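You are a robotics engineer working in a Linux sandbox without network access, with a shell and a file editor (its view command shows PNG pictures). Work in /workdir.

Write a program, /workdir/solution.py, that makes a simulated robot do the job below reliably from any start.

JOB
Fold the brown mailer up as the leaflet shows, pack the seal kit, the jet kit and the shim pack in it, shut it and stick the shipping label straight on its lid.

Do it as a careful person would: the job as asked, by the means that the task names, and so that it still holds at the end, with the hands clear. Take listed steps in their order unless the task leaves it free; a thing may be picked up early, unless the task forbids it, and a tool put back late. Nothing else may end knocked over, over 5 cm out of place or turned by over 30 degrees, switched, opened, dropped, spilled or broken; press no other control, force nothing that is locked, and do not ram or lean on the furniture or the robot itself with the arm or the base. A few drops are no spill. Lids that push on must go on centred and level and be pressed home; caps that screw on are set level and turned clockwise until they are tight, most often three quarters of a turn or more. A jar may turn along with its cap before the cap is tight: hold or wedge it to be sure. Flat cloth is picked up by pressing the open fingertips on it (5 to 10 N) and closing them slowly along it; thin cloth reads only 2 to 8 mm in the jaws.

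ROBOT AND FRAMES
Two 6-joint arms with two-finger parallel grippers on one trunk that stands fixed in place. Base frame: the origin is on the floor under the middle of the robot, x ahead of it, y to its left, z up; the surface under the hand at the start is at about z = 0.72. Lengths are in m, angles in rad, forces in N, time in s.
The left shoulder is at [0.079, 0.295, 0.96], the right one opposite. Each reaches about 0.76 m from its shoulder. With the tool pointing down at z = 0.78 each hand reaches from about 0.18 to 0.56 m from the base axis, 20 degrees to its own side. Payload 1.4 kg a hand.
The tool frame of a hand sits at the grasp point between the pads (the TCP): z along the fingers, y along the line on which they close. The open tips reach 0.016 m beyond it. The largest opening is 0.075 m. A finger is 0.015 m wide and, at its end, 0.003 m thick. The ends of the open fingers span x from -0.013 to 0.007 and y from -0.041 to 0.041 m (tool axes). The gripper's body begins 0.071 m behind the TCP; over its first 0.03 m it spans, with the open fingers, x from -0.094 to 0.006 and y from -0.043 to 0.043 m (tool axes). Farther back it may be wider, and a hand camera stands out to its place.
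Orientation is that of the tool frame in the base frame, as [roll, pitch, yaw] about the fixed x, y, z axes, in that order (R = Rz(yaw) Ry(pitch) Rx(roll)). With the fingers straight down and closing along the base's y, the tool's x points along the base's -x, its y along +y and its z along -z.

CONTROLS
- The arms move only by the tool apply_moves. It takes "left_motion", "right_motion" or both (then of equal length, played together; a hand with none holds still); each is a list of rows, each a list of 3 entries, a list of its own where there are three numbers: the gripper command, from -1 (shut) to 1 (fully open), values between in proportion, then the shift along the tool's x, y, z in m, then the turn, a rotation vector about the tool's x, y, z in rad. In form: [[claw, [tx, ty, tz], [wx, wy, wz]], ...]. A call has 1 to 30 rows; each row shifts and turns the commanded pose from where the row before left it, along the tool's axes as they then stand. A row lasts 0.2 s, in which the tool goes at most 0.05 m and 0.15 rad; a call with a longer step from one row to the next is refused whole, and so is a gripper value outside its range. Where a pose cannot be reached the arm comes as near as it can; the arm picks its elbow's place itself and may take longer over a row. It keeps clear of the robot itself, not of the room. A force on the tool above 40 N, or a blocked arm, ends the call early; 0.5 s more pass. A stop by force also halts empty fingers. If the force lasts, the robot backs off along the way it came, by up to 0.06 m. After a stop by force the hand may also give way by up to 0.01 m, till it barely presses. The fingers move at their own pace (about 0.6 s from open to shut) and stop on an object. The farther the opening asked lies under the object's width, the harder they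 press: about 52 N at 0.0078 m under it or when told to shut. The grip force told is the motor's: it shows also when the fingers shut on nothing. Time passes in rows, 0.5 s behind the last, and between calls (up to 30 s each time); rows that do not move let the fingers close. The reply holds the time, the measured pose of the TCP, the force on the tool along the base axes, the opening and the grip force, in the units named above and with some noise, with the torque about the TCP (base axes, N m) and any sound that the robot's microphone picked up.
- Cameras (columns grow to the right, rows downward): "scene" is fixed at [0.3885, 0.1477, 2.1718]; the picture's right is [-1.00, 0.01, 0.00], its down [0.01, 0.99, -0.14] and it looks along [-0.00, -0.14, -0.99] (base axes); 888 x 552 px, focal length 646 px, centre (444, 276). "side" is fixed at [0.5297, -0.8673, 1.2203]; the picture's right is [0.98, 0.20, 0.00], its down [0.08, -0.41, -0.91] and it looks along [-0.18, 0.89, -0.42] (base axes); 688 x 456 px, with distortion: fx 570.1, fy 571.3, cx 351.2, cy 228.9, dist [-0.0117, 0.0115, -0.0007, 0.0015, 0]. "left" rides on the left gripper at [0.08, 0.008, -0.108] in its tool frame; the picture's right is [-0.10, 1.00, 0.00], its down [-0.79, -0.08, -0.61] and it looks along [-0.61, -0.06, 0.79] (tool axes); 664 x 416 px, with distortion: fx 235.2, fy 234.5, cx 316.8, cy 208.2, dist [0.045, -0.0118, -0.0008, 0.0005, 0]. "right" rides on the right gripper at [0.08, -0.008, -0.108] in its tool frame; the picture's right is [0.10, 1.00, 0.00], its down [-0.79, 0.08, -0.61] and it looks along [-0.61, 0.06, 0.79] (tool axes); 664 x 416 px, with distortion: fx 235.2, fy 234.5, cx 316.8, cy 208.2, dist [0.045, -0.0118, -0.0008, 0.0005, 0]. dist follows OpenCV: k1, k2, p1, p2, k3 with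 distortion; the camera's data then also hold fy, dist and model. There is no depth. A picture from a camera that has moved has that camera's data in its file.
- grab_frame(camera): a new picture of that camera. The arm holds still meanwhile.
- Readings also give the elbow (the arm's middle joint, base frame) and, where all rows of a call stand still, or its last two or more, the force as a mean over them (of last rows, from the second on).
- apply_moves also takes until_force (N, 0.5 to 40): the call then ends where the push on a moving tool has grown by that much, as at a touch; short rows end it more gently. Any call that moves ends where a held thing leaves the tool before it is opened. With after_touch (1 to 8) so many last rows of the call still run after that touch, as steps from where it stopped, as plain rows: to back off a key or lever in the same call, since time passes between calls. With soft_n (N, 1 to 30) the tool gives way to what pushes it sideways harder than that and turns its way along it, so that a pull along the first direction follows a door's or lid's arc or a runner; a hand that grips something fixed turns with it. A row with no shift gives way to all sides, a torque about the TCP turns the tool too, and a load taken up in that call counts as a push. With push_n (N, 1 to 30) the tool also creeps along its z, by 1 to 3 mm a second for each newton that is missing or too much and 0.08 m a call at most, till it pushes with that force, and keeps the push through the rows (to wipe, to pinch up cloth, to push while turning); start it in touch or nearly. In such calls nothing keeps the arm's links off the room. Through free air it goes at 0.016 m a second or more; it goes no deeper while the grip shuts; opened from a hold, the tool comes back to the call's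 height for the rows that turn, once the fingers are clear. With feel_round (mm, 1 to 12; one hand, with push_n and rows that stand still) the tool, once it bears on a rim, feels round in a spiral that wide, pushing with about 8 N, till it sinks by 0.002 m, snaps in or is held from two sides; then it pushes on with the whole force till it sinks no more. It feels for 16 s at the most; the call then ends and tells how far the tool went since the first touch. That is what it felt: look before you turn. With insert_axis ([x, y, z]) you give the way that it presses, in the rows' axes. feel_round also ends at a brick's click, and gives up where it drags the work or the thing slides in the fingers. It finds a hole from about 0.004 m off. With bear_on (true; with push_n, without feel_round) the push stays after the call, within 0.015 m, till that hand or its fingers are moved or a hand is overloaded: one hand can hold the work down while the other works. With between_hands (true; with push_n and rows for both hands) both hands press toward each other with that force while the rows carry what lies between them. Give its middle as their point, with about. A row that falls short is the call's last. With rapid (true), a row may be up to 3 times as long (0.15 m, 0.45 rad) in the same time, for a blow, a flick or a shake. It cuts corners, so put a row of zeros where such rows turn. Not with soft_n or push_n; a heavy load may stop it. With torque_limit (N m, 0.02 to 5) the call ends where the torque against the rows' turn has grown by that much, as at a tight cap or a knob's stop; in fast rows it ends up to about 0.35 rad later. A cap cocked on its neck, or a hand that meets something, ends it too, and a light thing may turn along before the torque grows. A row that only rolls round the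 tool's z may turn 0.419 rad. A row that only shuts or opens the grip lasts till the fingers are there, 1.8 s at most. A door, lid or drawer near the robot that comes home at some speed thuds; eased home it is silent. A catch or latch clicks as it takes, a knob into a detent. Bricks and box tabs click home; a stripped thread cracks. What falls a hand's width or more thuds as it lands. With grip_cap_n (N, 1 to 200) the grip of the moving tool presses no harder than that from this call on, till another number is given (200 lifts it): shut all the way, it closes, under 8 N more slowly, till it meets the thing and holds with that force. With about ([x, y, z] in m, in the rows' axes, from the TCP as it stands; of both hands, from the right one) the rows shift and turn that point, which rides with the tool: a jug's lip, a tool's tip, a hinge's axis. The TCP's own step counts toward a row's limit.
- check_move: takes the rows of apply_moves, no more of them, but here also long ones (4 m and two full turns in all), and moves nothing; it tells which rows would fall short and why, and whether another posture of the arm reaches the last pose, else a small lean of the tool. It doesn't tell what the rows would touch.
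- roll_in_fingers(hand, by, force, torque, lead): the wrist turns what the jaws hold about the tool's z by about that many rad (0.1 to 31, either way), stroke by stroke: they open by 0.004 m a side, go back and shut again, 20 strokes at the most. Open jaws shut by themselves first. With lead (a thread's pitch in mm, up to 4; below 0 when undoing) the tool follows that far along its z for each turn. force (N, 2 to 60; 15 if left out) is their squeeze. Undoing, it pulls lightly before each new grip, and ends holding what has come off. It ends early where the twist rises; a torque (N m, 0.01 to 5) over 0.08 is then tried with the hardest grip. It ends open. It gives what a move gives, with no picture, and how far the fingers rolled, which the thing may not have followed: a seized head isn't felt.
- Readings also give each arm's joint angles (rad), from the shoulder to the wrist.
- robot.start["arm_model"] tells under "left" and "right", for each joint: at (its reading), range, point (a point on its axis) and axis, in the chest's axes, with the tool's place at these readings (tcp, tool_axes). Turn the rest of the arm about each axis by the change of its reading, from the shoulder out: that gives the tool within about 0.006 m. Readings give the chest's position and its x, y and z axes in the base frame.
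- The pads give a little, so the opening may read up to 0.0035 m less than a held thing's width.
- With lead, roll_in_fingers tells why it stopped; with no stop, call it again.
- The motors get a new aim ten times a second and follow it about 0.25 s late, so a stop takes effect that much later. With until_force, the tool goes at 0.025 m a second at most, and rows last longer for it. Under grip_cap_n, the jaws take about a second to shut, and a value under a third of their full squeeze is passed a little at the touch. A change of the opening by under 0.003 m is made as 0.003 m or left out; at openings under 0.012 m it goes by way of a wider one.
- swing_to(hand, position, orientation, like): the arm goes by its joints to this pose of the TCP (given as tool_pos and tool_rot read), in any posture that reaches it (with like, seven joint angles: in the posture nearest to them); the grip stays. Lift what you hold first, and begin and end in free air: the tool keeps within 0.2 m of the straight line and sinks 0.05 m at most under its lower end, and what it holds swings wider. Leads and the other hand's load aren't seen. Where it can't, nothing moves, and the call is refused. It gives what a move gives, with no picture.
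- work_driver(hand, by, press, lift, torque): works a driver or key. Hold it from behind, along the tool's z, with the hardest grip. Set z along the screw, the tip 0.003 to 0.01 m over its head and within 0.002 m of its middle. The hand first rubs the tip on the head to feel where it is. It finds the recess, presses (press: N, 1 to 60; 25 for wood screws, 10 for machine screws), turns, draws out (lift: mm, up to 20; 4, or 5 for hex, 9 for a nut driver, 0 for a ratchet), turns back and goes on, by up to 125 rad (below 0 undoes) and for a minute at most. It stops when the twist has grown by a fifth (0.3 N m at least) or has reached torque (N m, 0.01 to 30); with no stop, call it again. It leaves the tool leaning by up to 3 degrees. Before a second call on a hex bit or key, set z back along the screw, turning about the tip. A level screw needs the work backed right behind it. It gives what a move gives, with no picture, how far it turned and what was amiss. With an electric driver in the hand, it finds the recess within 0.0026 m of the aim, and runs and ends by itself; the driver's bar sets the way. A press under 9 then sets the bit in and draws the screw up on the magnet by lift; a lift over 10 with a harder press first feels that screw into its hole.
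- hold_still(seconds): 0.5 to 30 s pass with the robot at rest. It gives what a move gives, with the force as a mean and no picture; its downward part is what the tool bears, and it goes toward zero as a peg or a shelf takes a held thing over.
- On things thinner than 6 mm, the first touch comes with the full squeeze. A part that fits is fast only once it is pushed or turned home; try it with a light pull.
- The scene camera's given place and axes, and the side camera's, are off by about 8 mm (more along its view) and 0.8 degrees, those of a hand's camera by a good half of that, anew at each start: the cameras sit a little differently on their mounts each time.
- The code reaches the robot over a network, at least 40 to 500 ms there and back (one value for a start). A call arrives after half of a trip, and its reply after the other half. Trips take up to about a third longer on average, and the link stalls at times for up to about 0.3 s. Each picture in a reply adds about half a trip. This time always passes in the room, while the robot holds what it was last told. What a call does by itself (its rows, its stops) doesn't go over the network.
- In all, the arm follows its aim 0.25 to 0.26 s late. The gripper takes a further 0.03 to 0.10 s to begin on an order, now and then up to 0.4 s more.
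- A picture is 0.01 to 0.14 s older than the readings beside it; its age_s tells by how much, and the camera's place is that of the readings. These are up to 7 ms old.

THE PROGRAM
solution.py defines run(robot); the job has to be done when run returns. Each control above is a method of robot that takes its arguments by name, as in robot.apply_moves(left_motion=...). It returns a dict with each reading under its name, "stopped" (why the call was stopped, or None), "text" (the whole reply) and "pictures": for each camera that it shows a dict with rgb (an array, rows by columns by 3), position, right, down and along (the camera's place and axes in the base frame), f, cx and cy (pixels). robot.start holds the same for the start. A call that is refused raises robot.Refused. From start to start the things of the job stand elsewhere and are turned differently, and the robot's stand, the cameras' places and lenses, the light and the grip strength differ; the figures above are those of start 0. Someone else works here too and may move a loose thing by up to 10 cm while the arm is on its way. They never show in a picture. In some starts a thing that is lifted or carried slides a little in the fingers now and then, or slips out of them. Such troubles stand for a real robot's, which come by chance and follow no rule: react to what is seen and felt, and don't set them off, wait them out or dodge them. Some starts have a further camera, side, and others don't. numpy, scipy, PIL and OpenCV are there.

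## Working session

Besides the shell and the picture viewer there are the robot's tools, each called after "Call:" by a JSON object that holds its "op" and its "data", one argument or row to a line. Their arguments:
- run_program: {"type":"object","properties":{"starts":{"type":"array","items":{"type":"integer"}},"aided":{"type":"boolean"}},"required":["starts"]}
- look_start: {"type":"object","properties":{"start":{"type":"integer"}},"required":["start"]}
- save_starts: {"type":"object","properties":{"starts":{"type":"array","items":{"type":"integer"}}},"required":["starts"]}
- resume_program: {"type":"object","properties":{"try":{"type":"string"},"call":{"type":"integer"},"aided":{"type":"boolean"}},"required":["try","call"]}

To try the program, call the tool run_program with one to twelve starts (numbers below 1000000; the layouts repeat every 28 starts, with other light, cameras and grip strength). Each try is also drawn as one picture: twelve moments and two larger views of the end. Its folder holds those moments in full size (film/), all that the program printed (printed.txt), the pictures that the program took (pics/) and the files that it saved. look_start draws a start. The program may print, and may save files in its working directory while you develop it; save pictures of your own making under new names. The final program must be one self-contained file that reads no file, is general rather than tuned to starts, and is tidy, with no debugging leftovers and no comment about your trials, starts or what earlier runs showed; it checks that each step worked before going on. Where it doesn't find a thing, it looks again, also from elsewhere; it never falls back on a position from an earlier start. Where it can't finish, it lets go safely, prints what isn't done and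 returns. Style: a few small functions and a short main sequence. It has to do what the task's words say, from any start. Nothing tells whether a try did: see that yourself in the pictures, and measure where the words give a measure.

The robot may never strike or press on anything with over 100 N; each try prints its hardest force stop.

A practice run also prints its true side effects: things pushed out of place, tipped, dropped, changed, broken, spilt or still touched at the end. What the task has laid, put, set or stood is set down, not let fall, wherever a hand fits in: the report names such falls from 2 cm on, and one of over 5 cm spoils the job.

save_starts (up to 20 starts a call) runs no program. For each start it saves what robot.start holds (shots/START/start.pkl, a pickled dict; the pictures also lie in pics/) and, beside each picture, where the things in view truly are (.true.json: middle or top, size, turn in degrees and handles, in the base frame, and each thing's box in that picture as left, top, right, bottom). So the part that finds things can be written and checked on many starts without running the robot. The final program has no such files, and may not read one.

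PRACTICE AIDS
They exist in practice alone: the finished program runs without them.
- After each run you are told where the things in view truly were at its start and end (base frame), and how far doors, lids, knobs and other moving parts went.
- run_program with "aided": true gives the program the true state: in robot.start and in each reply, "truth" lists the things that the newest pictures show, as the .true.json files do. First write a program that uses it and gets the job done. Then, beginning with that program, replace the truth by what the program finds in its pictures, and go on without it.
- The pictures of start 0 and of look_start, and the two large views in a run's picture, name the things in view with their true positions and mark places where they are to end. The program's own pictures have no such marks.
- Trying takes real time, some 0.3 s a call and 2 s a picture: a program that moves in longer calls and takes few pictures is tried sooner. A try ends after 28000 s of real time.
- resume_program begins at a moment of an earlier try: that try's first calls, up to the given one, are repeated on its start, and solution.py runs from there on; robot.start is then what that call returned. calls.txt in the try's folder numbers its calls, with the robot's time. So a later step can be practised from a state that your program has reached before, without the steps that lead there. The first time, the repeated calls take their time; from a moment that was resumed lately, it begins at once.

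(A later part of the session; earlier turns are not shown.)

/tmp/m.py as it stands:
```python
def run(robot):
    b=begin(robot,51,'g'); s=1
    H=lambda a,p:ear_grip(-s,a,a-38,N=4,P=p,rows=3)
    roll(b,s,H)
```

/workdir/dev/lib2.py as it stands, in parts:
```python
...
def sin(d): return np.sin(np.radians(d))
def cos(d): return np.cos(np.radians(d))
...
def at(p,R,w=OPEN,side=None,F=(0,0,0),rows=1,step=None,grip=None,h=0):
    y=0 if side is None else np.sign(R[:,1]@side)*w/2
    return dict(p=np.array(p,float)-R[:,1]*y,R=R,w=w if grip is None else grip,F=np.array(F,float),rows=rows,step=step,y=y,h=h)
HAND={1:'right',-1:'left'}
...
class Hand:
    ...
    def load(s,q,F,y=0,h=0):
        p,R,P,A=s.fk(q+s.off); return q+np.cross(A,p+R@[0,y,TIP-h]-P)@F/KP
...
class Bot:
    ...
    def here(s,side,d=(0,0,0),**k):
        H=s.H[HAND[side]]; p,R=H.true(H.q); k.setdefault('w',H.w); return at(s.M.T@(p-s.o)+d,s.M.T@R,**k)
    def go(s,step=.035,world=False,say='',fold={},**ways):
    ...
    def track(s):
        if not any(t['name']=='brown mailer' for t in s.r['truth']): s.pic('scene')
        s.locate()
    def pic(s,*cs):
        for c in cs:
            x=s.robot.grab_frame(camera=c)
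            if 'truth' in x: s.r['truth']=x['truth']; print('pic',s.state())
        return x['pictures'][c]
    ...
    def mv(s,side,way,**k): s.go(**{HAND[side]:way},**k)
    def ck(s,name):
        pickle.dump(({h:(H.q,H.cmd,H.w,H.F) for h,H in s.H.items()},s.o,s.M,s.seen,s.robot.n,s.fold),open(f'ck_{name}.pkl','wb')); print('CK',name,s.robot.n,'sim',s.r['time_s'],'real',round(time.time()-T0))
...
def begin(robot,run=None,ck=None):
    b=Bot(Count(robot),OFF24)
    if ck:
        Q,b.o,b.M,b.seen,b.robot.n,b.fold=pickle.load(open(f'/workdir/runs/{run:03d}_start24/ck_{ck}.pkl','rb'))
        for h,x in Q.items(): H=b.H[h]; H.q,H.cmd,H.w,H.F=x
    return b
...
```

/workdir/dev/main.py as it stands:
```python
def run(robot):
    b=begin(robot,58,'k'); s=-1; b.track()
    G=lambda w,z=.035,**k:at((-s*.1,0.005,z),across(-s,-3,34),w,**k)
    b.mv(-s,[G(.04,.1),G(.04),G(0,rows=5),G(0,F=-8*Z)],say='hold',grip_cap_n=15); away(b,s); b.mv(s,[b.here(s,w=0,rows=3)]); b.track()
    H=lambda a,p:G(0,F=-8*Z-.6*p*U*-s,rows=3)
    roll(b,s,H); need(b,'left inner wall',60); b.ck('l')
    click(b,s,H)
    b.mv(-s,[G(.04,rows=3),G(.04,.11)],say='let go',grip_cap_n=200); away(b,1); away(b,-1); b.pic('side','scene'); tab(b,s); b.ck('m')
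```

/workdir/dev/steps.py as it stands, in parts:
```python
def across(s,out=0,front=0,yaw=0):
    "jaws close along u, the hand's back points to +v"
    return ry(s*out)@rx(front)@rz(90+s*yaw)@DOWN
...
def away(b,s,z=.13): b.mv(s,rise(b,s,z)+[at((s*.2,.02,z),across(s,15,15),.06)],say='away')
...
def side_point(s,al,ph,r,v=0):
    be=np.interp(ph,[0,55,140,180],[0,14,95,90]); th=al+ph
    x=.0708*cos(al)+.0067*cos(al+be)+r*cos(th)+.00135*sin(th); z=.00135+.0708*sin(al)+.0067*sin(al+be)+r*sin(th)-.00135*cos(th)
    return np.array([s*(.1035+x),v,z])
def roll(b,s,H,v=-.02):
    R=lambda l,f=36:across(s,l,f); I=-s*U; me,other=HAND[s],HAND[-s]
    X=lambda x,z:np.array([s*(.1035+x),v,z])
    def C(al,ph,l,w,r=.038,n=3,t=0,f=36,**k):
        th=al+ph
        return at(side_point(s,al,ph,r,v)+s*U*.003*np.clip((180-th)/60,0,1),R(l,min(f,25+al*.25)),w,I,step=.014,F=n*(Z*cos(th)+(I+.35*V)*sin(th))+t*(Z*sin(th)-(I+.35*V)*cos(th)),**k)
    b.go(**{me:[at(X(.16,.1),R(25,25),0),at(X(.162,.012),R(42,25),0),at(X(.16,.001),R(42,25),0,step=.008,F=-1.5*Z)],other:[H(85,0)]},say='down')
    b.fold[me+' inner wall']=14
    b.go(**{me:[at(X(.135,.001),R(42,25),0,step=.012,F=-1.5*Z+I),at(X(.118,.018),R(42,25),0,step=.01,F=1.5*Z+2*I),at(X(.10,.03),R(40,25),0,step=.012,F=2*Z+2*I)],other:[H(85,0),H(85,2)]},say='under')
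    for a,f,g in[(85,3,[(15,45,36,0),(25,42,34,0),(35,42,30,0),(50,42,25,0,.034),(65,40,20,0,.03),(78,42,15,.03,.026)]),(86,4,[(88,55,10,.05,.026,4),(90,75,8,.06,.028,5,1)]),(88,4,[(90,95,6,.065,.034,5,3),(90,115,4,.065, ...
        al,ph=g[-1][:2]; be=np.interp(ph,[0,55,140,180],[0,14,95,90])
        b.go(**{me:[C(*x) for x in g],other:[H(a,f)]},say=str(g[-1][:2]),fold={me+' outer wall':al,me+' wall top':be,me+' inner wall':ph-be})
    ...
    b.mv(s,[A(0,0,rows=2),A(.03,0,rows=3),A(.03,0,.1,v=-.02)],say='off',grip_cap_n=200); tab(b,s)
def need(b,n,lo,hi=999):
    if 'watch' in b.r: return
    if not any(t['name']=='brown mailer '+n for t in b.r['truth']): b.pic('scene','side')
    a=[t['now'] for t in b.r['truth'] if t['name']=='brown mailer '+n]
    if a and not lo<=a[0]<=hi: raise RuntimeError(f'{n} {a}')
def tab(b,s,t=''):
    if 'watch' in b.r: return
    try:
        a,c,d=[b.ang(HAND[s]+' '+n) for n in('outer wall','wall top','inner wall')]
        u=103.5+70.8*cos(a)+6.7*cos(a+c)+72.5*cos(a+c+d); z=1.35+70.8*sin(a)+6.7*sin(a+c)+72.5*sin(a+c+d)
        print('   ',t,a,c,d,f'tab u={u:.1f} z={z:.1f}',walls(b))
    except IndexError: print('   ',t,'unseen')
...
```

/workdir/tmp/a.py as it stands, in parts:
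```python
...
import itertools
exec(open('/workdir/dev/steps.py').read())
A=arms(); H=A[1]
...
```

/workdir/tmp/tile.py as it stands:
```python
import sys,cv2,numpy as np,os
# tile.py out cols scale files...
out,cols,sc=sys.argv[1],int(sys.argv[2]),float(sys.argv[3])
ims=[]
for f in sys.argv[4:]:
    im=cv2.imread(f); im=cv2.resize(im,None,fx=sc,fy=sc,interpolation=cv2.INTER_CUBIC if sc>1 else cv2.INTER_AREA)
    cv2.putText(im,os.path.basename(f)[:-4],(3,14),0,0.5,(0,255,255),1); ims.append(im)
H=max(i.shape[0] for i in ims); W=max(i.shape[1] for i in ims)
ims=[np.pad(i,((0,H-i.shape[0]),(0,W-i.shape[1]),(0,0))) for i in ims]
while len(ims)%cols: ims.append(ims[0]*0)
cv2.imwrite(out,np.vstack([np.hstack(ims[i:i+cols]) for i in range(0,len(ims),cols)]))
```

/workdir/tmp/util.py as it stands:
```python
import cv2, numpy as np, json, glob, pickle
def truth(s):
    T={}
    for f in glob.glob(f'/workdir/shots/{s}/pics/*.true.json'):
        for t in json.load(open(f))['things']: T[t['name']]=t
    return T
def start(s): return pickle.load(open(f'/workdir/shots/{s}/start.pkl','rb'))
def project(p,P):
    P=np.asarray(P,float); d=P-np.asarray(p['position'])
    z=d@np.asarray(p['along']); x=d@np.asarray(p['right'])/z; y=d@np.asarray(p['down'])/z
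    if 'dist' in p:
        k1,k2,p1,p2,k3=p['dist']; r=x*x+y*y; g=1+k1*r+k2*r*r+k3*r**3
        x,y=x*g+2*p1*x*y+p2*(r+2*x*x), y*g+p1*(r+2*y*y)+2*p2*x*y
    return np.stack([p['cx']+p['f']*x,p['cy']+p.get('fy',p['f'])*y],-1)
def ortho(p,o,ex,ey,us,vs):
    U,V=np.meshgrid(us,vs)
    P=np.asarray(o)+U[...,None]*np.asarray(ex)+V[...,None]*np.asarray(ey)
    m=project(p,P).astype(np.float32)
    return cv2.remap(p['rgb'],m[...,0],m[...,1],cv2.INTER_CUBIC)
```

```bash
cd /workdir
python3 - <<'E'
s=open('dev/steps.py').read()
a=s.index("def roll("); e=s.index("def need")
s=s[:a]+'''def roll(b,s,H):
    R=lambda l,f:across(s,l,f); I=-s*U; me,other=HAND[s],HAND[-s]
    X=lambda x,z,**k:at((s*(.1035+x),-.015,z),R(42,25),0,**k)
    def C(al,ph,l,w,r=.038,n=3,t=0,**k):
        th=al+ph; k_=np.clip((al-15)/60,0,1)
        return at(side_point(s,al,ph,r,-.015+.023*k_)+s*U*.003*np.clip((180-th)/60,0,1),R(l,25+14*k_),w,I,step=.014,F=n*(Z*cos(th)+I*sin(th))+t*(Z*sin(th)-I*cos(th)),**k)
    b.go(**{me:[X(.16,.1),X(.162,.012),X(.16,.001,step=.008,F=-1.5*Z),X(.135,.001,step=.012,F=-1.5*Z+I),X(.118,.018,step=.01,F=1.5*Z+2*I),X(.10,.03,step=.012,F=2*Z+2*I)],other:[H(85,0)]*3+[H(85,2)]},say='under')
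    b.fold[me+' inner wall']=14
    for a,f,g in[(85,3,[(15,45,38,0),(25,42,34,0),(35,42,30,0),(50,42,25,0,.034),(65,40,20,0,.03),(78,42,15,.03,.026)]),(86,4,[(88,55,10,.05,.026,4),(90,75,8,.06,.028,5,1)]),(88,4,[(90,95,6,.065,.034,5,1),(90,115,4,.065,.042,5,1)]),(89,0,[(90,130,2,.06,.046,4),(90,145,0,.05,.05,4)]),(89,0,[(90,160,-2,.035,.052,3),(90,172,-4,.02,.052,1)])]:
        al,ph=g[-1][:2]; be=np.interp(ph,[0,55,140,180],[0,14,95,90])
        b.go(**{me:[C(*x) for x in g],other:[H(a,f)]},say=str(g[-1][:2]),fold={me+' outer wall':al,me+' wall top':be,me+' inner wall':ph-be})
def click(b,s,H):
    A=lambda w,N=0,z=.016,v=.012,**k:at((s*.102,v,z),across(s,-4,40),w,F=-N*Z,h=.08,**k)
    for cap in(12,25):
        b.mv(s,[A(.02,0,.022,rows=2),A(0,0,.022,rows=6)],say='clamp',grip_cap_n=cap); tab(b,s)
        if 'watch' in b.r or b.r[HAND[s]+'_grip_width']<.0115: break
    for N,w in((8,0),(16,0),(22,0),(22,.014),(28,.014),(28,0)):
        b.mv(s,[A(w,N,rows=3),A(w,N,rows=3)],say=f'press{N}',grip_cap_n=6); tab(b,s)
        if 'click' in b.r['text']: break
    b.mv(s,[A(0,0,rows=2),A(.03,0,rows=3),A(.03,0,.1,v=-.02)],say='off',grip_cap_n=200); tab(b,s)
'''+s[e:]
open('dev/steps.py','w').write(s)
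E
dev/mk <<'E' | cut -c1-150 | grep -v " r/"
def run(robot):
    b=begin(robot,58,'k'); s=-1; b.track()
    G=lambda w,z=.035,**k:at((-s*.101,0.005,z),across(-s,-3,32),w,**k)
    b.mv(-s,[G(.04,.1),G(.04),G(0,rows=5),G(0,F=-8*Z)],say='hold',grip_cap_n=10); away(b,s); b.mv(s,[b.here(s,w=0,rows=3)]); b.track()
    H=lambda a,p:G(0,F=-8*Z-.6*p*U*-s,rows=3)
    roll(b,s,H); need(b,'left inner wall',60); b.ck('l')
    click(b,s,H)
    b.mv(-s,[G(.04,rows=3),G(.04,.11)],say='let go',grip_cap_n=200); away(b,1); away(b,-1); b.pic('side','scene'); tab(b,s); b.ck('m')
E
```

```text
under l/17 fing:liw=3@12
(78, 42) l/11 fing:liw=2@2
(90, 172) l/3 fing:liw=3@0 fing:lfe=4@2 fing:low=0@2 fing:lwt=0@2
clamp l/8 fing:low=0@3 fing:lwt=-1@3 fing:liw=-1@3 fing:lfe=-1@3 fing:lbe=-1@3
press8 l/6 fing:lfe=-1@1 fing:lbe=-1@1 fing:low=0@1 fing:lwt=-1@1 fing:liw=-1@1
press16 l/6 fing:lfe=-1@1 fing:lbe=-1@1 fing:low=0@1 fing:lwt=-1@1 fing:liw=-1@1
press22 l/6 fing:lfe=-1@1 fing:lbe=-1@1 fing:low=0@1 fing:lwt=-1@1 fing:liw=-1@1
press22 l/6 fing:lfe=3@1 fing:lbe=3@1 fing:low=0@1 fing:lwt=0@1 fing:liw=-1@1
press28 l/6 fing:lfe=3@1 fing:lbe=3@1 fing:low=0@1 fing:lwt=0@1 fing:liw=-1@1
press28 slab (34, 2, 7) of 6
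press28 l/6 fing:lfe=-1@1 fing:lbe=-1@1 fing:low=0@1 fing:lwt=-1@1 fing:liw=-1@1
press28 slab (34, 0, 7) of 6
off l/9 fing:lfe=-1@0 fing:lbe=-1@0 fing:low=0@0 fing:lwt=-1@0 fing:liw=-1@0
mock time 44 calls 20
```

Call:
{"op": "resume_program", "data": {
  "try": "058_start24",
  "call": 104,
  "aided": true
}}

```text
start 24: the program crashed; ended at 294 s after 4 calls; force stops 1, the hardest at 40 N; side effects: post box right side is still touched; post box right inner is still touched; post box left inner is still touched; picture: runs/061_start24/film.png
truly, at the start (base frame, m): brown mailer middle [0.377, -0.019, 0.721], turned -99.0 degrees; seal kit middle [0.435, 0.419, 0.74], turned -98.0 degrees; brown mailer inside top [0.381, -0.02, 0.723], turned -99.0 degrees; jet kit middle [0.593, 0.397, 0.74], turned -98.0 degrees; shim pack middle [0.514, 0.408, 0.74], turned -98.0 degrees; shipping label middle [0.529, -0.328, 0.795], turned -68.0 degrees; label feeder middle [0.564, -0.314, 0.757], turned -68.0 degrees; brown mailer right inner wall middle [0.344, -0.233, 0.721], turned to 0.0 degrees (shut 90.0, open 0.0); brown mailer right wall top middle [0.35, -0.195, 0.721], turned to 0.0 degrees (shut 90.0, open 0.0); brown mailer right outer wall middle [0.356, -0.157, 0.721], turned to 0.0 degrees (shut 90.0, open 0.0); brown mailer right back ear middle [0.452, -0.16, 0.721], turned to 0.0 degrees (shut 90.0, open 0.0); brown mailer right lid wing middle [0.55, -0.166, 0.721], turned to 0.0 degrees (shut 90.0, open 0.0); brown mailer right front ear middle [0.263, -0.131, 0.721], turned to -0.0 degrees (shut 90.0, open 0.0); parts order board middle [0.512, 0.398, 0.734], turned 172.0 degrees; brown mailer left inner wall middle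 [0.41, 0.194, 0.721], turned to 0.0 degrees (shut 90.0, open 0.0)
truly, at the end (base frame, m): brown mailer middle [0.404, -0.001, 0.722], turned -86.0 degrees; seal kit middle [0.435, 0.419, 0.74], turned -98.0 degrees; brown mailer inside top [0.408, -0.001, 0.723], turned -86.0 degrees; jet kit middle [0.593, 0.397, 0.74], turned -98.0 degrees; shim pack middle [0.514, 0.408, 0.74], turned -98.0 degrees; shipping label middle [0.529, -0.328, 0.795], turned -68.0 degrees; brown mailer right inner wall middle [0.411, -0.098, 0.759], turned to 100.9 degrees (shut 90.0, open 0.0); brown mailer right outer wall middle [0.412, -0.104, 0.758], turned to 90.3 degrees (shut 90.0, open 0.0); brown mailer right wall top middle [0.411, -0.1, 0.794], turned to 79.3 degrees (shut 90.0, open 0.0); brown mailer right front ear middle [0.376, -0.104, 0.757], turned to 90.0 degrees (shut 90.0, open 0.0); brown mailer left inner wall middle [0.388, 0.213, 0.73], turned to 12.4 degrees (shut 90.0, open 0.0); brown mailer left wall top middle [0.391, 0.176, 0.722], turned to 0.1 degrees (shut 90.0, open 0.0); brown mailer right lid wing middle [0.475, -0.115, 0.854], turned to -1.4 degrees (shut 90.0, open 0.0); brown mailer back wall middle [0.465, 0.003, 0.758], turned to 89.9 degrees (shut 90.0, open 0.0); brown mailer front wall middle [0.342, -0.006, 0.757], turned to 88.2 degrees (shut 90.0, open 0.0); brown mailer left outer wall middle [0.394, 0.137, 0.722], turned to 0.2 degrees (shut 90.0, open 0.0)
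truly, parts that move: brown mailer right inner wall turns from 90 (shut) to 0 (open) degrees: 0 at the start, 0 to 100.9 on the way, 100.9 at the end; brown mailer right wall top turns from 90 (shut) to 0 (open) degrees: 0 at the start, 0 to 79.8 on the way, 79.3 at the end; brown mailer right outer wall turns from 90 (shut) to 0 (open) degrees: 0 at the start, 0 to 90.3 on the way, 90.3 at the end; brown mailer right back ear turns from 90 (shut) to 0 (open) degrees: 0 at the start, 0 to 0 on the way, 0 at the end; brown mailer right lid wing turns from 90 (shut) to 0 (open) degrees: 0 at the start, -1.4 to 0 on the way, -1.4 at the end; brown mailer right front ear turns from 90 (shut) to 0 (open) degrees: -0 at the start, -0 to 90 on the way, 90 at the end; brown mailer left inner wall turns from 90 (shut) to 0 (open) degrees: 0 at the start, 0 to 12.4 on the way, 12.4 at the end; brown mailer left lid wing turns from 90 (shut) to 0 (open) degrees: 0.1 at the start, 0.1 to 0.1 on the way, 0.1 at the end
hold r 98,3,34 e -3,-2,-1 F -1,-1,8 w9 M-5,-3,1/1/0 B=90
away l -199,19,132 e 1,-1,2 F -1,-3,-0 w60 M-5,-3,1/1/0
STOP 17 stopped in row 13 (left hand): the force on the tool passed its limit 
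Traceback (most recent call last):
  File "solution.py", line 309, in run
    roll(b,s,H); need(b,'left inner wall',60); b.ck('l')
    ~~~~^^^^^^^
  File "solution.py", line 272, in roll
    b.go(**{me:[X(.16,.1),X(.162,.012),X(.16,.001,step=.008,F=-1.5*Z),X(.135,.001,step=.012,F=-1.5*Z+I),X(.118,.018,step=.01,F=1.5*Z+2*I),X(.10,.03,step=.012,F=2*Z+2*I)],other:[H(85,0)]*3+[H(85,2)]},say='under')
    ~~~~^^^^^^^^^^^^^^^^^^^^^^^^^^^^^^^^^^^^^^^^^^^^^^^^^^^^^^^^^^^^^^^^^^^^^^^^^^^^^^^^^^^^^^^^^^^^^^^^^^^^^^^^^^^^^^^^^^^^^^^^^^^^^^^^^^^^^^^^^^^^^^^^^^^^^^^^^^^^^^^^^^^^^^^^^^^^^^^^^^^^^^^^^^^^^^^^^^^^^^^^^^^
  File "solution.py", line 101, in go
    if not opts.get('until_force') and 'left the tool' not in s.r['stopped']: raise RuntimeError('stop')
                                                                              ^^^^^^^^^^^^^^^^^^^^^^^^^^
RuntimeError: stop
```

```bash
cd /workdir; tail -3 runs/061_start24/calls.txt | cut -c1-600; ls runs/061_start24/pics | tail -4;  python3 tmp/tile.py tmp/a.png 2 1 $(ls runs/061_start24/pics/*left.png | tail -1) $(ls runs/061_start24/film/* | tail -1)
```

```text
106 285.6 s apply_moves
107 290.3 s apply_moves
108 293.4 s apply_moves
140_scene.json
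140_scene.pngls: cannot access 'runs/061_start24/pics/*left.png': No such file or directory
```

View /workdir/tmp/a.png

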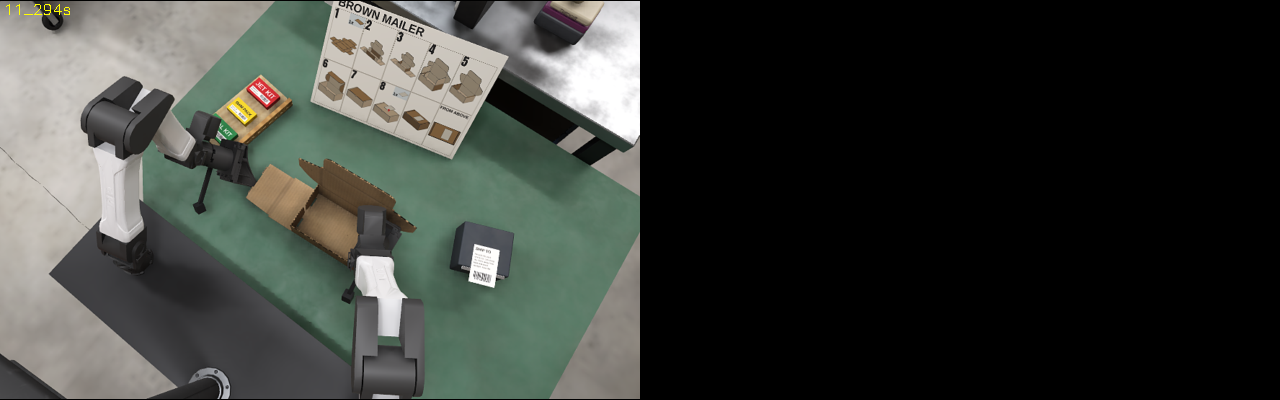

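```bash
cd /workdir
python3 - <<'E'
s=open('dev/steps.py').read()
s=s.replace("X(.162,.012),X(.16,.001,step=.008,F=-1.5*Z),X(.135,.001,step=.012,F=-1.5*Z+I),","X(.162,.014),X(.16,.006,rows=2),X(.135,.006,step=.012),")
open('dev/steps.py','w').write(s)
E
cat dev/main.py | dev/mk >/dev/null; tail -9 solution.py | head -3
```

```text
    return o
def run(robot):
    b=begin(robot,58,'k'); s=-1; b.track()
```

```bash
cd /workdir; sed -n '/^def run/,$p' runs/061_start24/solution.py > /tmp/m.py; dev/mk < /tmp/m.py | tail -1; tail -8 solution.py
```

```text
mock time 44 calls 20
def run(robot):
    b=begin(robot,58,'k'); s=-1; b.track()
    G=lambda w,z=.035,**k:at((-s*.101,0.005,z),across(-s,-3,32),w,**k)
    b.mv(-s,[G(.04,.1),G(.04),G(0,rows=5),G(0,F=-8*Z)],say='hold',grip_cap_n=10); away(b,s); b.mv(s,[b.here(s,w=0,rows=3)]); b.track()
    H=lambda a,p:G(0,F=-8*Z-.6*p*U*-s,rows=3)
    roll(b,s,H); need(b,'left inner wall',60); b.ck('l')
    click(b,s,H)
    b.mv(-s,[G(.04,rows=3),G(.04,.11)],say='let go',grip_cap_n=200); away(b,1); away(b,-1); b.pic('side','scene'); tab(b,s); b.ck('m')
```

Call:
{"op": "resume_program", "data": {
  "try": "058_start24",
  "call": 104,
  "aided": true
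}}

```text
start 24: the program crashed; ended at 315 s after 15 calls; force stops 1, the hardest at 70 N; side effects: post box right side is still touched; post box right inner is still touched; post box left side is still touched; post box left inner is still touched; picture: runs/062_start24/film.png
truly, at the start (base frame, m): brown mailer middle [0.377, -0.019, 0.721], turned -99.0 degrees; seal kit middle [0.435, 0.419, 0.74], turned -98.0 degrees; brown mailer inside top [0.381, -0.02, 0.723], turned -99.0 degrees; jet kit middle [0.593, 0.397, 0.74], turned -98.0 degrees; shim pack middle [0.514, 0.408, 0.74], turned -98.0 degrees; shipping label middle [0.529, -0.328, 0.795], turned -68.0 degrees; label feeder middle [0.564, -0.314, 0.757], turned -68.0 degrees; brown mailer right inner wall middle [0.344, -0.233, 0.721], turned to 0.0 degrees (shut 90.0, open 0.0); brown mailer right wall top middle [0.35, -0.195, 0.721], turned to 0.0 degrees (shut 90.0, open 0.0); brown mailer right outer wall middle [0.356, -0.157, 0.721], turned to 0.0 degrees (shut 90.0, open 0.0); brown mailer right back ear middle [0.452, -0.16, 0.721], turned to 0.0 degrees (shut 90.0, open 0.0); brown mailer right lid wing middle [0.55, -0.166, 0.721], turned to 0.0 degrees (shut 90.0, open 0.0); brown mailer right front ear middle [0.263, -0.131, 0.721], turned to -0.0 degrees (shut 90.0, open 0.0); parts order board middle [0.512, 0.398, 0.734], turned 172.0 degrees; brown mailer left inner wall middle [0.41, 0.194, 0.721], turned to 0.0 degrees (shut 90.0, open 0.0)
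truly, at the end (base frame, m): brown mailer middle [0.406, 0.0, 0.722], turned -86.0 degrees; seal kit middle [0.435, 0.419, 0.74], turned -98.0 degrees; brown mailer inside top [0.41, 0.0, 0.724], turned -86.0 degrees; jet kit middle [0.593, 0.397, 0.74], turned -98.0 degrees; shim pack middle [0.514, 0.408, 0.74], turned -98.0 degrees; shipping label middle [0.529, -0.328, 0.795], turned -68.0 degrees; brown mailer left outer wall middle [0.399, 0.103, 0.758], turned to 90.0 degrees (shut 90.0, open 0.0); brown mailer left inner wall middle [0.399, 0.094, 0.761], turned to 107.2 degrees (shut 90.0, open 0.0); brown mailer right inner wall middle [0.411, -0.096, 0.759], turned to 101.3 degrees (shut 90.0, open 0.0); brown mailer right outer wall middle [0.412, -0.103, 0.758], turned to 90.3 degrees (shut 90.0, open 0.0); brown mailer right wall top middle [0.411, -0.099, 0.794], turned to 79.0 degrees (shut 90.0, open 0.0); brown mailer left front ear middle [0.364, 0.098, 0.757], turned to 89.7 degrees (shut 90.0, open 0.0); brown mailer left back ear middle [0.433, 0.102, 0.757], turned to 89.7 degrees (shut 90.0, open 0.0); brown mailer right front ear middle [0.377, -0.102, 0.757], turned to 90.0 degrees (shut 90.0, open 0.0); brown mailer left wall top middle [0.399, 0.1, 0.794], turned to 68.7 degrees (shut 90.0, open 0.0); brown mailer right lid wing middle [0.475, -0.114, 0.854], turned to -1.4 degrees (shut 90.0, open 0.0)
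truly, parts that move: brown mailer right inner wall turns from 90 (shut) to 0 (open) degrees: 0 at the start, 0 to 101.3 on the way, 101.3 at the end; brown mailer right wall top turns from 90 (shut) to 0 (open) degrees: 0 at the start, 0 to 79.8 on the way, 79 at the end; brown mailer right outer wall turns from 90 (shut) to 0 (open) degrees: 0 at the start, 0 to 90.3 on the way, 90.3 at the end; brown mailer right back ear turns from 90 (shut) to 0 (open) degrees: 0 at the start, 0 to 0 on the way, 0 at the end; brown mailer right lid wing turns from 90 (shut) to 0 (open) degrees: 0 at the start, -1.4 to 0 on the way, -1.4 at the end; brown mailer right front ear turns from 90 (shut) to 0 (open) degrees: -0 at the start, -0 to 90 on the way, 90 at the end; brown mailer left inner wall turns from 90 (shut) to 0 (open) degrees: 0 at the start, 0 to 111.1 on the way, 107.2 at the end; brown mailer left lid wing turns from 90 (shut) to 0 (open) degrees: 0.1 at the start, 0.1 to 0.1 on the way, 0.1 at the end
hold r 98,3,34 e -3,-2,-1 F -1,-1,8 w9 M-5,-3,1/1/0 B=90
away l -199,19,132 e 1,-1,2 F -1,-3,-0 w60 M-5,-3,1/1/0
under l -203,-3,38 e 1,12,8 F -4,2,2 w0 r 109,4,33 e 8,-1,-2 F 5,-0,8 w10 M8,1,1/-1/0 liw=41 lwt=14
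(78, 42) l -114,5,100 e 10,-3,4 F -2,-0,1 w30 r 107,3,33 e 6,-2,-2 F 4,-1,8 w10 M6,-0,1/0/0 liw=27 lwt=7 low=82
(90, 75) l -102,3,80 e 2,-5,-2 F -6,-3,3 w60 r 106,4,34 e 5,-1,-1 F 6,-1,9 w10 M6,-0,1/0/0 lwt=39 liw=42 low=90
(90, 115) l -93,1,51 e -2,-7,-4 F -1,-1,3 w65 r 101,3,34 e 0,-2,-1 F 2,-0,6 w9 M1,-1,1/0/0 lwt=66 liw=60 low=84
(90, 145) l -110,-0,25 e -18,-8,-6 F -1,-0,2 w50 r 101,3,33 e 0,-2,-2 F 1,-0,10 w9 M-1,-1,1/0/0 low=89 liw=81 lwt=86
(90, 172) l -99,6,23 e -1,-2,1 F 3,0,-0 w33 r 100,3,33 e -1,-2,-2 F 1,-0,8 w9 M-2,-1,1/0/0 liw=79
CK l 113 sim 303.1 real 82
clamp l -100,7,22 e 2,-5,0 F -2,-2,3 w20 M-2,-1,1/0/0 liw=95 lfe=90 lwt=75
     90.4 74.9 95.3 tab u=84.7 z=2.3 [None, 89.9]
clamp l -102,9,23 e -0,-3,1 F -1,-0,3 w10 M-1,0,1/-1/0 liw=111 lwt=69
     90.3 68.9 111.1 tab u=97.2 z=2.0 [None, 89.9]
press8 l -102,8,21 e -0,-4,5 F -2,-4,14 w10 M-1,0,1/-1/0
     90.3 68.9 111.1 tab u=97.2 z=2.0 [None, 89.9]
press16 l -102,7,19 e 0,-5,3 F -3,-5,21 w9 M-1,0,1/-1/0
     90.3 69.1 110.9 tab u=97.2 z=2.0 [None, 89.9]
press22 l -102,6,18 e -0,-6,2 F -3,-7,25 w10 M-1,0,1/-1/0
     90.3 70.0 110.0 tab u=97.2 z=1.9 [None, 89.9]
STOP 6 stopped in row 1 (left hand): the force on the tool passed its limit a
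Traceback (most recent call last):
  File "solution.py", line 310, in run
    click(b,s,H)
    ~~~~~^^^^^^^
  File "solution.py", line 283, in click
    b.mv(s,[A(w,N,rows=3),A(w,N,rows=3)],say=f'press{N}',grip_cap_n=6); tab(b,s)
    ~~~~^^^^^^^^^^^^^^^^^^^^^^^^^^^^^^^^^^^^^^^^^^^^^^^^^^^^^^^^^^^^^^
  File "solution.py", line 135, in mv
    def mv(s,side,way,**k): s.go(**{HAND[side]:way},**k)
                            ~~~~^^^^^^^^^^^^^^^^^^^^^^^^
  File "solution.py", line 101, in go
    if not opts.get('until_force') and 'left the tool' not in s.r['stopped']: raise RuntimeError('stop')
                                                                              ^^^^^^^^^^^^^^^^^^^^^^^^^^
RuntimeError: stop
```

```bash
cd /workdir
python3 - <<'E'
s=open('dev/steps.py').read()
a=s.index("def click("); e=s.index("def need")
s=s[:a]+'''def click(b,s,H):
    A=lambda w,N=0,z=.013,v=.012,**k:at((s*.102,v,z),across(s,-4,40),w,F=-N*Z,h=.08,**k)
    for i in range(2):
        b.mv(s,[A(.02,0,.02,rows=2),A(0,0,.02,rows=6)],say='clamp',grip_cap_n=25); tab(b,s)
        b.mv(s,[A(.014,0,.02,rows=3),A(.014,0,rows=2),A(.014,6,rows=3)],say='seat',grip_cap_n=5); tab(b,s)
        for N in(6,14,20,27):
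            b.mv(s,[A(.014*i,N,rows=3),A(.014*i,N,rows=4)],say=f'press{N}',grip_cap_n=5); tab(b,s)
            if 'click' in b.r['text']: break
        done='click' in b.r['text']; b.mv(s,[A(.014*i,0,rows=3)])
        if done: break
    b.mv(s,[A(.03,0,rows=3),A(.03,0,.1,v=-.02)],say='off',grip_cap_n=200); tab(b,s)
'''+s[e:]
open('dev/steps.py','w').write(s)
E
dev/mk <<'E' | tail -1
def run(robot):
    b=begin(robot,62,'l'); s=-1; b.track()
    G=lambda w,z=.035,**k:at((-s*.101,0.005,z),across(-s,-3,32),w,**k)
    click(b,s,None)
    b.mv(-s,[G(0,rows=2),G(.04,rows=3),G(.04,.11)],say='let go',grip_cap_n=200); away(b,1); away(b,-1); b.pic('side','scene'); tab(b,s); b.ck('m')
E
```

```text
mock time 40 calls 18
```

Call:
{"op": "resume_program", "data": {
  "try": "062_start24",
  "call": 113,
  "aided": true
}}

```text
start 24: the program ran to its end; ended at 342 s after 18 calls; force stops 0; side effects: none; picture: runs/063_start24/film.png
truly, at the start (base frame, m): brown mailer middle [0.377, -0.019, 0.721], turned -99.0 degrees; seal kit middle [0.435, 0.419, 0.74], turned -98.0 degrees; brown mailer inside top [0.381, -0.02, 0.723], turned -99.0 degrees; jet kit middle [0.593, 0.397, 0.74], turned -98.0 degrees; shim pack middle [0.514, 0.408, 0.74], turned -98.0 degrees; shipping label middle [0.529, -0.328, 0.795], turned -68.0 degrees; label feeder middle [0.564, -0.314, 0.757], turned -68.0 degrees; brown mailer right inner wall middle [0.344, -0.233, 0.721], turned to 0.0 degrees (shut 90.0, open 0.0); brown mailer right wall top middle [0.35, -0.195, 0.721], turned to 0.0 degrees (shut 90.0, open 0.0); brown mailer right outer wall middle [0.356, -0.157, 0.721], turned to 0.0 degrees (shut 90.0, open 0.0); brown mailer right back ear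 middle [0.452, -0.16, 0.721], turned to 0.0 degrees (shut 90.0, open 0.0); brown mailer right lid wing middle [0.55, -0.166, 0.721], turned to 0.0 degrees (shut 90.0, open 0.0); brown mailer right front ear middle [0.263, -0.131, 0.721], turned to -0.0 degrees (shut 90.0, open 0.0); parts order board middle [0.512, 0.398, 0.734], turned 172.0 degrees; brown mailer left inner wall middle [0.41, 0.194, 0.721], turned to 0.0 degrees (shut 90.0, open 0.0)
truly, at the end (base frame, m): brown mailer middle [0.404, 0.002, 0.721], turned -86.0 degrees; seal kit middle [0.435, 0.419, 0.74], turned -98.0 degrees; brown mailer inside top [0.408, 0.003, 0.723], turned -86.0 degrees; jet kit middle [0.593, 0.397, 0.74], turned -98.0 degrees; shim pack middle [0.514, 0.408, 0.74], turned -98.0 degrees; shipping label middle [0.529, -0.328, 0.795], turned -68.0 degrees; brown mailer right lid wing middle [0.474, -0.112, 0.853], turned to -1.4 degrees (shut 90.0, open 0.0); brown mailer left lid wing middle [0.458, 0.125, 0.853], turned to 0.1 degrees (shut 90.0, open 0.0); brown mailer left wall top middle [0.397, 0.102, 0.793], turned to 84.6 degrees (shut 90.0, open 0.0); brown mailer right wall top middle [0.41, -0.098, 0.793], turned to 77.4 degrees (shut 90.0, open 0.0); brown mailer right outer wall middle [0.41, -0.101, 0.757], turned to 89.7 degrees (shut 90.0, open 0.0); brown mailer left outer wall middle [0.397, 0.106, 0.757], turned to 89.6 degrees (shut 90.0, open 0.0); brown mailer right inner wall middle [0.41, -0.094, 0.759], turned to 101.9 degrees (shut 90.0, open 0.0); brown mailer left back ear middle [0.431, 0.104, 0.756], turned to 89.6 degrees (shut 90.0, open 0.0); brown mailer left inner wall middle [0.397, 0.098, 0.758], turned to 94.8 degrees (shut 90.0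, open 0.0); brown mailer left front ear middle [0.363, 0.1, 0.756], turned to 89.5 degrees (shut 90.0, open 0.0)
truly, parts that move: brown mailer right inner wall turns from 90 (shut) to 0 (open) degrees: 0 at the start, 0 to 101.9 on the way, 101.9 at the end; brown mailer right wall top turns from 90 (shut) to 0 (open) degrees: 0 at the start, 0 to 79.8 on the way, 77.4 at the end; brown mailer right outer wall turns from 90 (shut) to 0 (open) degrees: 0 at the start, 0 to 90.3 on the way, 89.7 at the end; brown mailer right back ear turns from 90 (shut) to 0 (open) degrees: 0 at the start, 0 to 0 on the way, 0 at the end; brown mailer right lid wing turns from 90 (shut) to 0 (open) degrees: 0 at the start, -1.4 to 0 on the way, -1.4 at the end; brown mailer right front ear turns from 90 (shut) to 0 (open) degrees: -0 at the start, -0 to 90 on the way, 89.6 at the end; brown mailer left inner wall turns from 90 (shut) to 0 (open) degrees: 0 at the start, 0 to 112 on the way, 94.8 at the end; brown mailer left lid wing turns from 90 (shut) to 0 (open) degrees: 0.1 at the start, 0.1 to 0.1 on the way, 0.1 at the end
clamp l -100,10,23 e 2,-2,3 F -3,-2,3 w9 M1,1,1/-1/0 liw=111 lwt=69
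     90.3 68.7 111.3 tab u=97.3 z=2.1 [None, 89.9]
seat l -100,12,18 e 2,0,5 F -1,-1,9 w14 M2,1,1/-1/0 liw=108
     89.9 69.7 108.5 tab u=94.9 z=2.0 [None, 89.9]
press6 l -100,12,17 e 2,-0,4 F -2,-2,9 w11 M2,1,1/-1/0 liw=110 lfe=90
     90.3 68.7 110.2 tab u=95.9 z=2.1 [None, 89.9]
press14 l -99,10,16 e 3,-2,3 F -0,-0,16 w11 M2,1,1/-1/0
     90.3 68.7 110.1 tab u=95.7 z=2.1 [None, 89.9]
press20 l -99,9,15 e 3,-3,2 F -1,-2,22 w11 M2,1,1/-1/0
     90.3 68.7 110.1 tab u=95.7 z=2.1 [None, 89.9]
press27 l -102,5,11 e -0,-7,-2 F 1,-1,28 w11 M2,1,1/-1/0
     90.3 68.8 110.1 tab u=95.9 z=2.0 [None, 89.9]
clamp l -98,12,20 e 4,-0,-0 F -0,1,-0 w9 M2,2,1/-1/0 liw=112
     90.3 68.0 112.0 tab u=97.3 z=2.1 [None, 89.8]
seat l -98,13,18 e 4,1,5 F 0,-0,7 w14 M2,2,1/-1/0 liw=107
     89.8 69.6 106.8 tab u=92.7 z=2.2 [None, 89.8]
press6 l -97,12,18 e 5,0,5 F 1,0,8 w14 M2,2,1/-1/0
     89.8 69.6 106.8 tab u=92.7 z=2.2 [None, 89.8]
heard: click, click
press14 l -97,11,15 e 5,-1,2 F -1,-0,15 w14 M2,1,1/-1/0 liw=95 lwt=85
     89.9 84.6 94.8 tab u=96.1 z=0.3 [None, 89.8]
off l -101,-21,99 e 1,-1,-1 F 1,2,-1 w30 M2,2,1/-1/0
     89.6 84.6 94.8 tab u=96.1 z=0.3 [None, None]
let go r 101,2,105 e -0,-3,-5 F 1,-0,-2 w40 M-2,2,1/0/0 rwt=77 riw=102
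away r 200,18,130 e 0,-2,-0 F -0,-7,-0 w60 M-2,2,1/0/0 F=89
away l -199,19,132 e 1,-1,2 F 0,-6,0 w60 M-2,2,1/0/0
pic M-2,2,1/0/0
pic M-2,2,1/0/0
     89.6 84.6 94.8 tab u=96.1 z=0.3 [None, None]
CK m 131 sim 341.5 real 212
```

```bash
cd /workdir
python3 - <<'E'
s=open('dev/steps.py').read()
a=s.index("def click("); e=s.index("def need")
s=s[:a]+'''def click(b,s,H):
    A=lambda w,N=0,z=.015,v=.014,**k:at((s*.102,v,z),across(s,-4,40),w,F=-N*Z,h=.08,**k)
    b.mv(s,[A(.02,0,.02,rows=2),A(0,0,.02,rows=6)],say='clamp',grip_cap_n=25); tab(b,s)
    b.mv(s,[A(.014,0,.02,rows=3),A(.014,0,rows=2),A(.014,10,rows=3)],say='seat'); tab(b,s)
    for N in(12,16,20,24):
        for w in(0,.014):
            b.mv(s,[A(.014-w,N),A(w,N,rows=6)],say=f'press{N}',grip_cap_n=28); tab(b,s)
            done='click' in b.r['text']
            if done: break
        if done: break
    b.mv(s,[A(w,0,rows=3),A(.03,0,rows=3),A(.03,0,.1,v=-.02)],say='off',grip_cap_n=200); tab(b,s)
'''+s[e:]
open('dev/steps.py','w').write(s)
E
sed -n '/^def run/,$p' runs/063_start24/solution.py > /tmp/m.py; dev/mk < /tmp/m.py | tail -1
```

```text
mock time 33 calls 14
```

Call:
{"op": "resume_program", "data": {
  "try": "062_start24",
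  "call": 113,
  "aided": true
}}

```text
start 24: the program ran to its end; ended at 337 s after 14 calls; force stops 0; side effects: none; picture: runs/064_start24/film.png
truly, at the start (base frame, m): brown mailer middle [0.377, -0.019, 0.721], turned -99.0 degrees; seal kit middle [0.435, 0.419, 0.74], turned -98.0 degrees; brown mailer inside top [0.381, -0.02, 0.723], turned -99.0 degrees; jet kit middle [0.593, 0.397, 0.74], turned -98.0 degrees; shim pack middle [0.514, 0.408, 0.74], turned -98.0 degrees; shipping label middle [0.529, -0.328, 0.795], turned -68.0 degrees; label feeder middle [0.564, -0.314, 0.757], turned -68.0 degrees; brown mailer right inner wall middle [0.344, -0.233, 0.721], turned to 0.0 degrees (shut 90.0, open 0.0); brown mailer right wall top middle [0.35, -0.195, 0.721], turned to 0.0 degrees (shut 90.0, open 0.0); brown mailer right outer wall middle [0.356, -0.157, 0.721], turned to 0.0 degrees (shut 90.0, open 0.0); brown mailer right back ear middle [0.452, -0.16, 0.721], turned to 0.0 degrees (shut 90.0, open 0.0); brown mailer right lid wing middle [0.55, -0.166, 0.721], turned to 0.0 degrees (shut 90.0, open 0.0); brown mailer right front ear middle [0.263, -0.131, 0.721], turned to -0.0 degrees (shut 90.0, open 0.0); parts order board middle [0.512, 0.398, 0.734], turned 172.0 degrees; brown mailer left inner wall middle [0.41, 0.194, 0.721], turned to 0.0 degrees (shut 90.0, open 0.0)
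truly, at the end (base frame, m): brown mailer middle [0.404, 0.001, 0.721], turned -87.0 degrees; seal kit middle [0.435, 0.419, 0.74], turned -98.0 degrees; brown mailer inside top [0.408, 0.001, 0.723], turned -87.0 degrees; jet kit middle [0.593, 0.397, 0.74], turned -98.0 degrees; shim pack middle [0.514, 0.408, 0.74], turned -98.0 degrees; shipping label middle [0.529, -0.328, 0.795], turned -68.0 degrees; brown mailer right lid wing middle [0.474, -0.114, 0.853], turned to -1.4 degrees (shut 90.0, open 0.0); brown mailer left lid wing middle [0.459, 0.123, 0.853], turned to 0.1 degrees (shut 90.0, open 0.0); brown mailer right wall top middle [0.41, -0.099, 0.793], turned to 77.7 degrees (shut 90.0, open 0.0); brown mailer left wall top middle [0.398, 0.101, 0.793], turned to 86.2 degrees (shut 90.0, open 0.0); brown mailer right outer wall middle [0.41, -0.102, 0.757], turned to 89.7 degrees (shut 90.0, open 0.0); brown mailer left outer wall middle [0.398, 0.104, 0.757], turned to 89.6 degrees (shut 90.0, open 0.0); brown mailer right inner wall middle [0.41, -0.095, 0.759], turned to 101.5 degrees (shut 90.0, open 0.0); brown mailer left back ear middle [0.432, 0.103, 0.756], turned to 89.6 degrees (shut 90.0, open 0.0); brown mailer left inner wall middle [0.398, 0.097, 0.758], turned to 93.2 degrees (shut 90.0, open 0.0); brown mailer left front ear middle [0.364, 0.099, 0.756], turned to 89.5 degrees (shut 90.0, open 0.0)
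truly, parts that move: brown mailer right inner wall turns from 90 (shut) to 0 (open) degrees: 0 at the start, 0 to 101.5 on the way, 101.5 at the end; brown mailer right wall top turns from 90 (shut) to 0 (open) degrees: 0 at the start, 0 to 79.2 on the way, 77.7 at the end; brown mailer right outer wall turns from 90 (shut) to 0 (open) degrees: 0 at the start, 0 to 90.3 on the way, 89.7 at the end; brown mailer right back ear turns from 90 (shut) to 0 (open) degrees: 0 at the start, 0 to 0 on the way, 0 at the end; brown mailer right lid wing turns from 90 (shut) to 0 (open) degrees: 0 at the start, -1.4 to 0 on the way, -1.4 at the end; brown mailer right front ear turns from 90 (shut) to 0 (open) degrees: -0 at the start, -0 to 90 on the way, 89.6 at the end; brown mailer left inner wall turns from 90 (shut) to 0 (open) degrees: 0 at the start, 0 to 111.4 on the way, 93.2 at the end; brown mailer left outer wall turns from 90 (shut) to 0 (open) degrees: 89 at the start, 89 to 90.4 on the way, 89.6 at the end
clamp l -100,12,23 e 2,-2,3 F -4,-3,4 w9 M1,2,1/-1/0 liw=111 lwt=69
     90.3 68.6 111.4 tab u=97.3 z=2.1 [None, 89.9]
seat l -99,12,17 e 3,-2,2 F -2,-1,10 w13 M1,2,1/-1/0 liw=108 lfe=91
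     90.4 68.7 107.9 tab u=93.0 z=2.1 [None, 89.9]
press12 l -100,12,16 e 2,-2,1 F -0,-2,15 w10 M1,2,1/-1/0 liw=110 lwt=70
     90.3 70.0 110.1 tab u=97.3 z=1.9 [None, 89.9]
press12 l -99,13,17 e 3,-1,2 F -1,-1,13 w14 M1,2,1/-1/0
     89.9 69.5 109.2 tab u=95.6 z=2.0 [None, 89.8]
press16 l -100,12,16 e 2,-2,1 F -3,-2,18 w9 M1,2,1/-1/0
     90.3 69.8 110.2 tab u=97.2 z=1.9 [None, 89.8]
press16 l -99,12,16 e 3,-2,1 F -0,-1,15 w14 M1,2,1/-1/0
     89.9 69.6 109.1 tab u=95.6 z=2.0 [None, 89.8]
press20 l -100,11,15 e 2,-3,-0 F -1,-2,20 w9 M1,2,1/-1/0 liw=107 lwt=73
     90.3 73.0 107.2 tab u=97.3 z=1.6 [None, 89.8]
heard: click, click
press20 l -99,11,14 e 3,-3,-1 F 0,-1,18 w14 M1,2,1/-1/0 liw=94 lwt=86
     89.6 85.8 93.9 tab u=96.4 z=0.2 [None, 89.8]
off l -100,-19,100 e 2,1,-0 F 0,1,-2 w30 M1,2,1/-1/0
     89.6 86.2 93.2 tab u=96.0 z=0.2 [None, None]
let go r 101,3,106 e -0,-2,-4 F 1,-1,-3 w40 M-1,2,1/-1/0 rwt=78
away r 201,18,130 e 1,-2,0 F -1,-6,-1 w60 M-1,2,1/-1/0 F=89
away l -199,19,132 e 1,-1,2 F 1,-7,-0 w60 M-1,2,1/-1/0
pic M-1,2,1/-1/0
pic M-1,2,1/-1/0
     89.6 86.2 93.2 tab u=96.0 z=0.2 [None, None]
CK m 127 sim 336.1 real 122
```

```bash
cd /workdir
python3 - <<'E'
import cv2,sys
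sys.path.insert(0,'tmp')
im=cv2.imread('runs/058_start24/pics/138_scene.png')
import numpy as np
src=np.float32([[463,-5],[707,76],[628,220],[430,143]]); dst=np.float32([[0,0],[1100,0],[1100,720],[0,720]])
cv2.imwrite('tmp/a.png',cv2.warpPerspective(im,cv2.getPerspectiveTransform(src,dst),(1100,720),flags=cv2.INTER_CUBIC))
E
python3 - <<'E'
import sys; sys.path.insert(0,'/workdir/tmp')
from util import truth
for n,t in truth(24).items():
    if any(k in n for k in('lid','tuck','inside','kit','pack','label')): print(t)
E
```

```text
{'name': 'seal kit', 'centre': [0.435, 0.419, 0.74], 'size': [0.09, 0.052, 0.016], 'yaw': -98.0, 'tilt': 0, 'foot_top_z': [0.732, 0.748], 'box': [254, 204, 293, 233]}
{'name': 'brown mailer inside', 'top': [0.381, -0.02, 0.723], 'size': [0.162, 0.096], 'yaw': -99.0}
{'name': 'jet kit', 'centre': [0.593, 0.397, 0.74], 'size': [0.085, 0.05, 0.016], 'yaw': -98.0, 'tilt': 0, 'foot_top_z': [0.732, 0.748], 'box': [254, 260, 287, 282]}
{'name': 'shim pack', 'centre': [0.514, 0.408, 0.74], 'size': [0.075, 0.045, 0.016], 'yaw': -98.0, 'tilt': 0, 'foot_top_z': [0.732, 0.748], 'box': [254, 236, 287, 259]}
{'name': 'shipping label', 'centre': [0.529, -0.328, 0.795], 'size': [0.06, 0.09, 0.0], 'yaw': -68.0, 'tilt': 0, 'foot_top_z': [0.794, 0.796]}
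{'name': 'label feeder', 'centre': [0.564, -0.314, 0.757], 'size': [0.12, 0.118, 0.075], 'yaw': -68.0, 'tilt': 0, 'foot_top_z': [0.72, 0.795], 'box': [-36, 256, -12, 288]}
{'name': 'brown mailer right lid wing', 'centre': [0.55, -0.166, 0.721], 'handles': [[0.557, -0.195, 0.721]], 'moves': 'turns', 'axis': [-0.99, 0.15, 0.0], 'pivot': [0.552, -0.139, 0.721], 'now': 0.0, 'shut_open': [90.0, 0.0], 'box': [-16, 237, 32, 272]}
```

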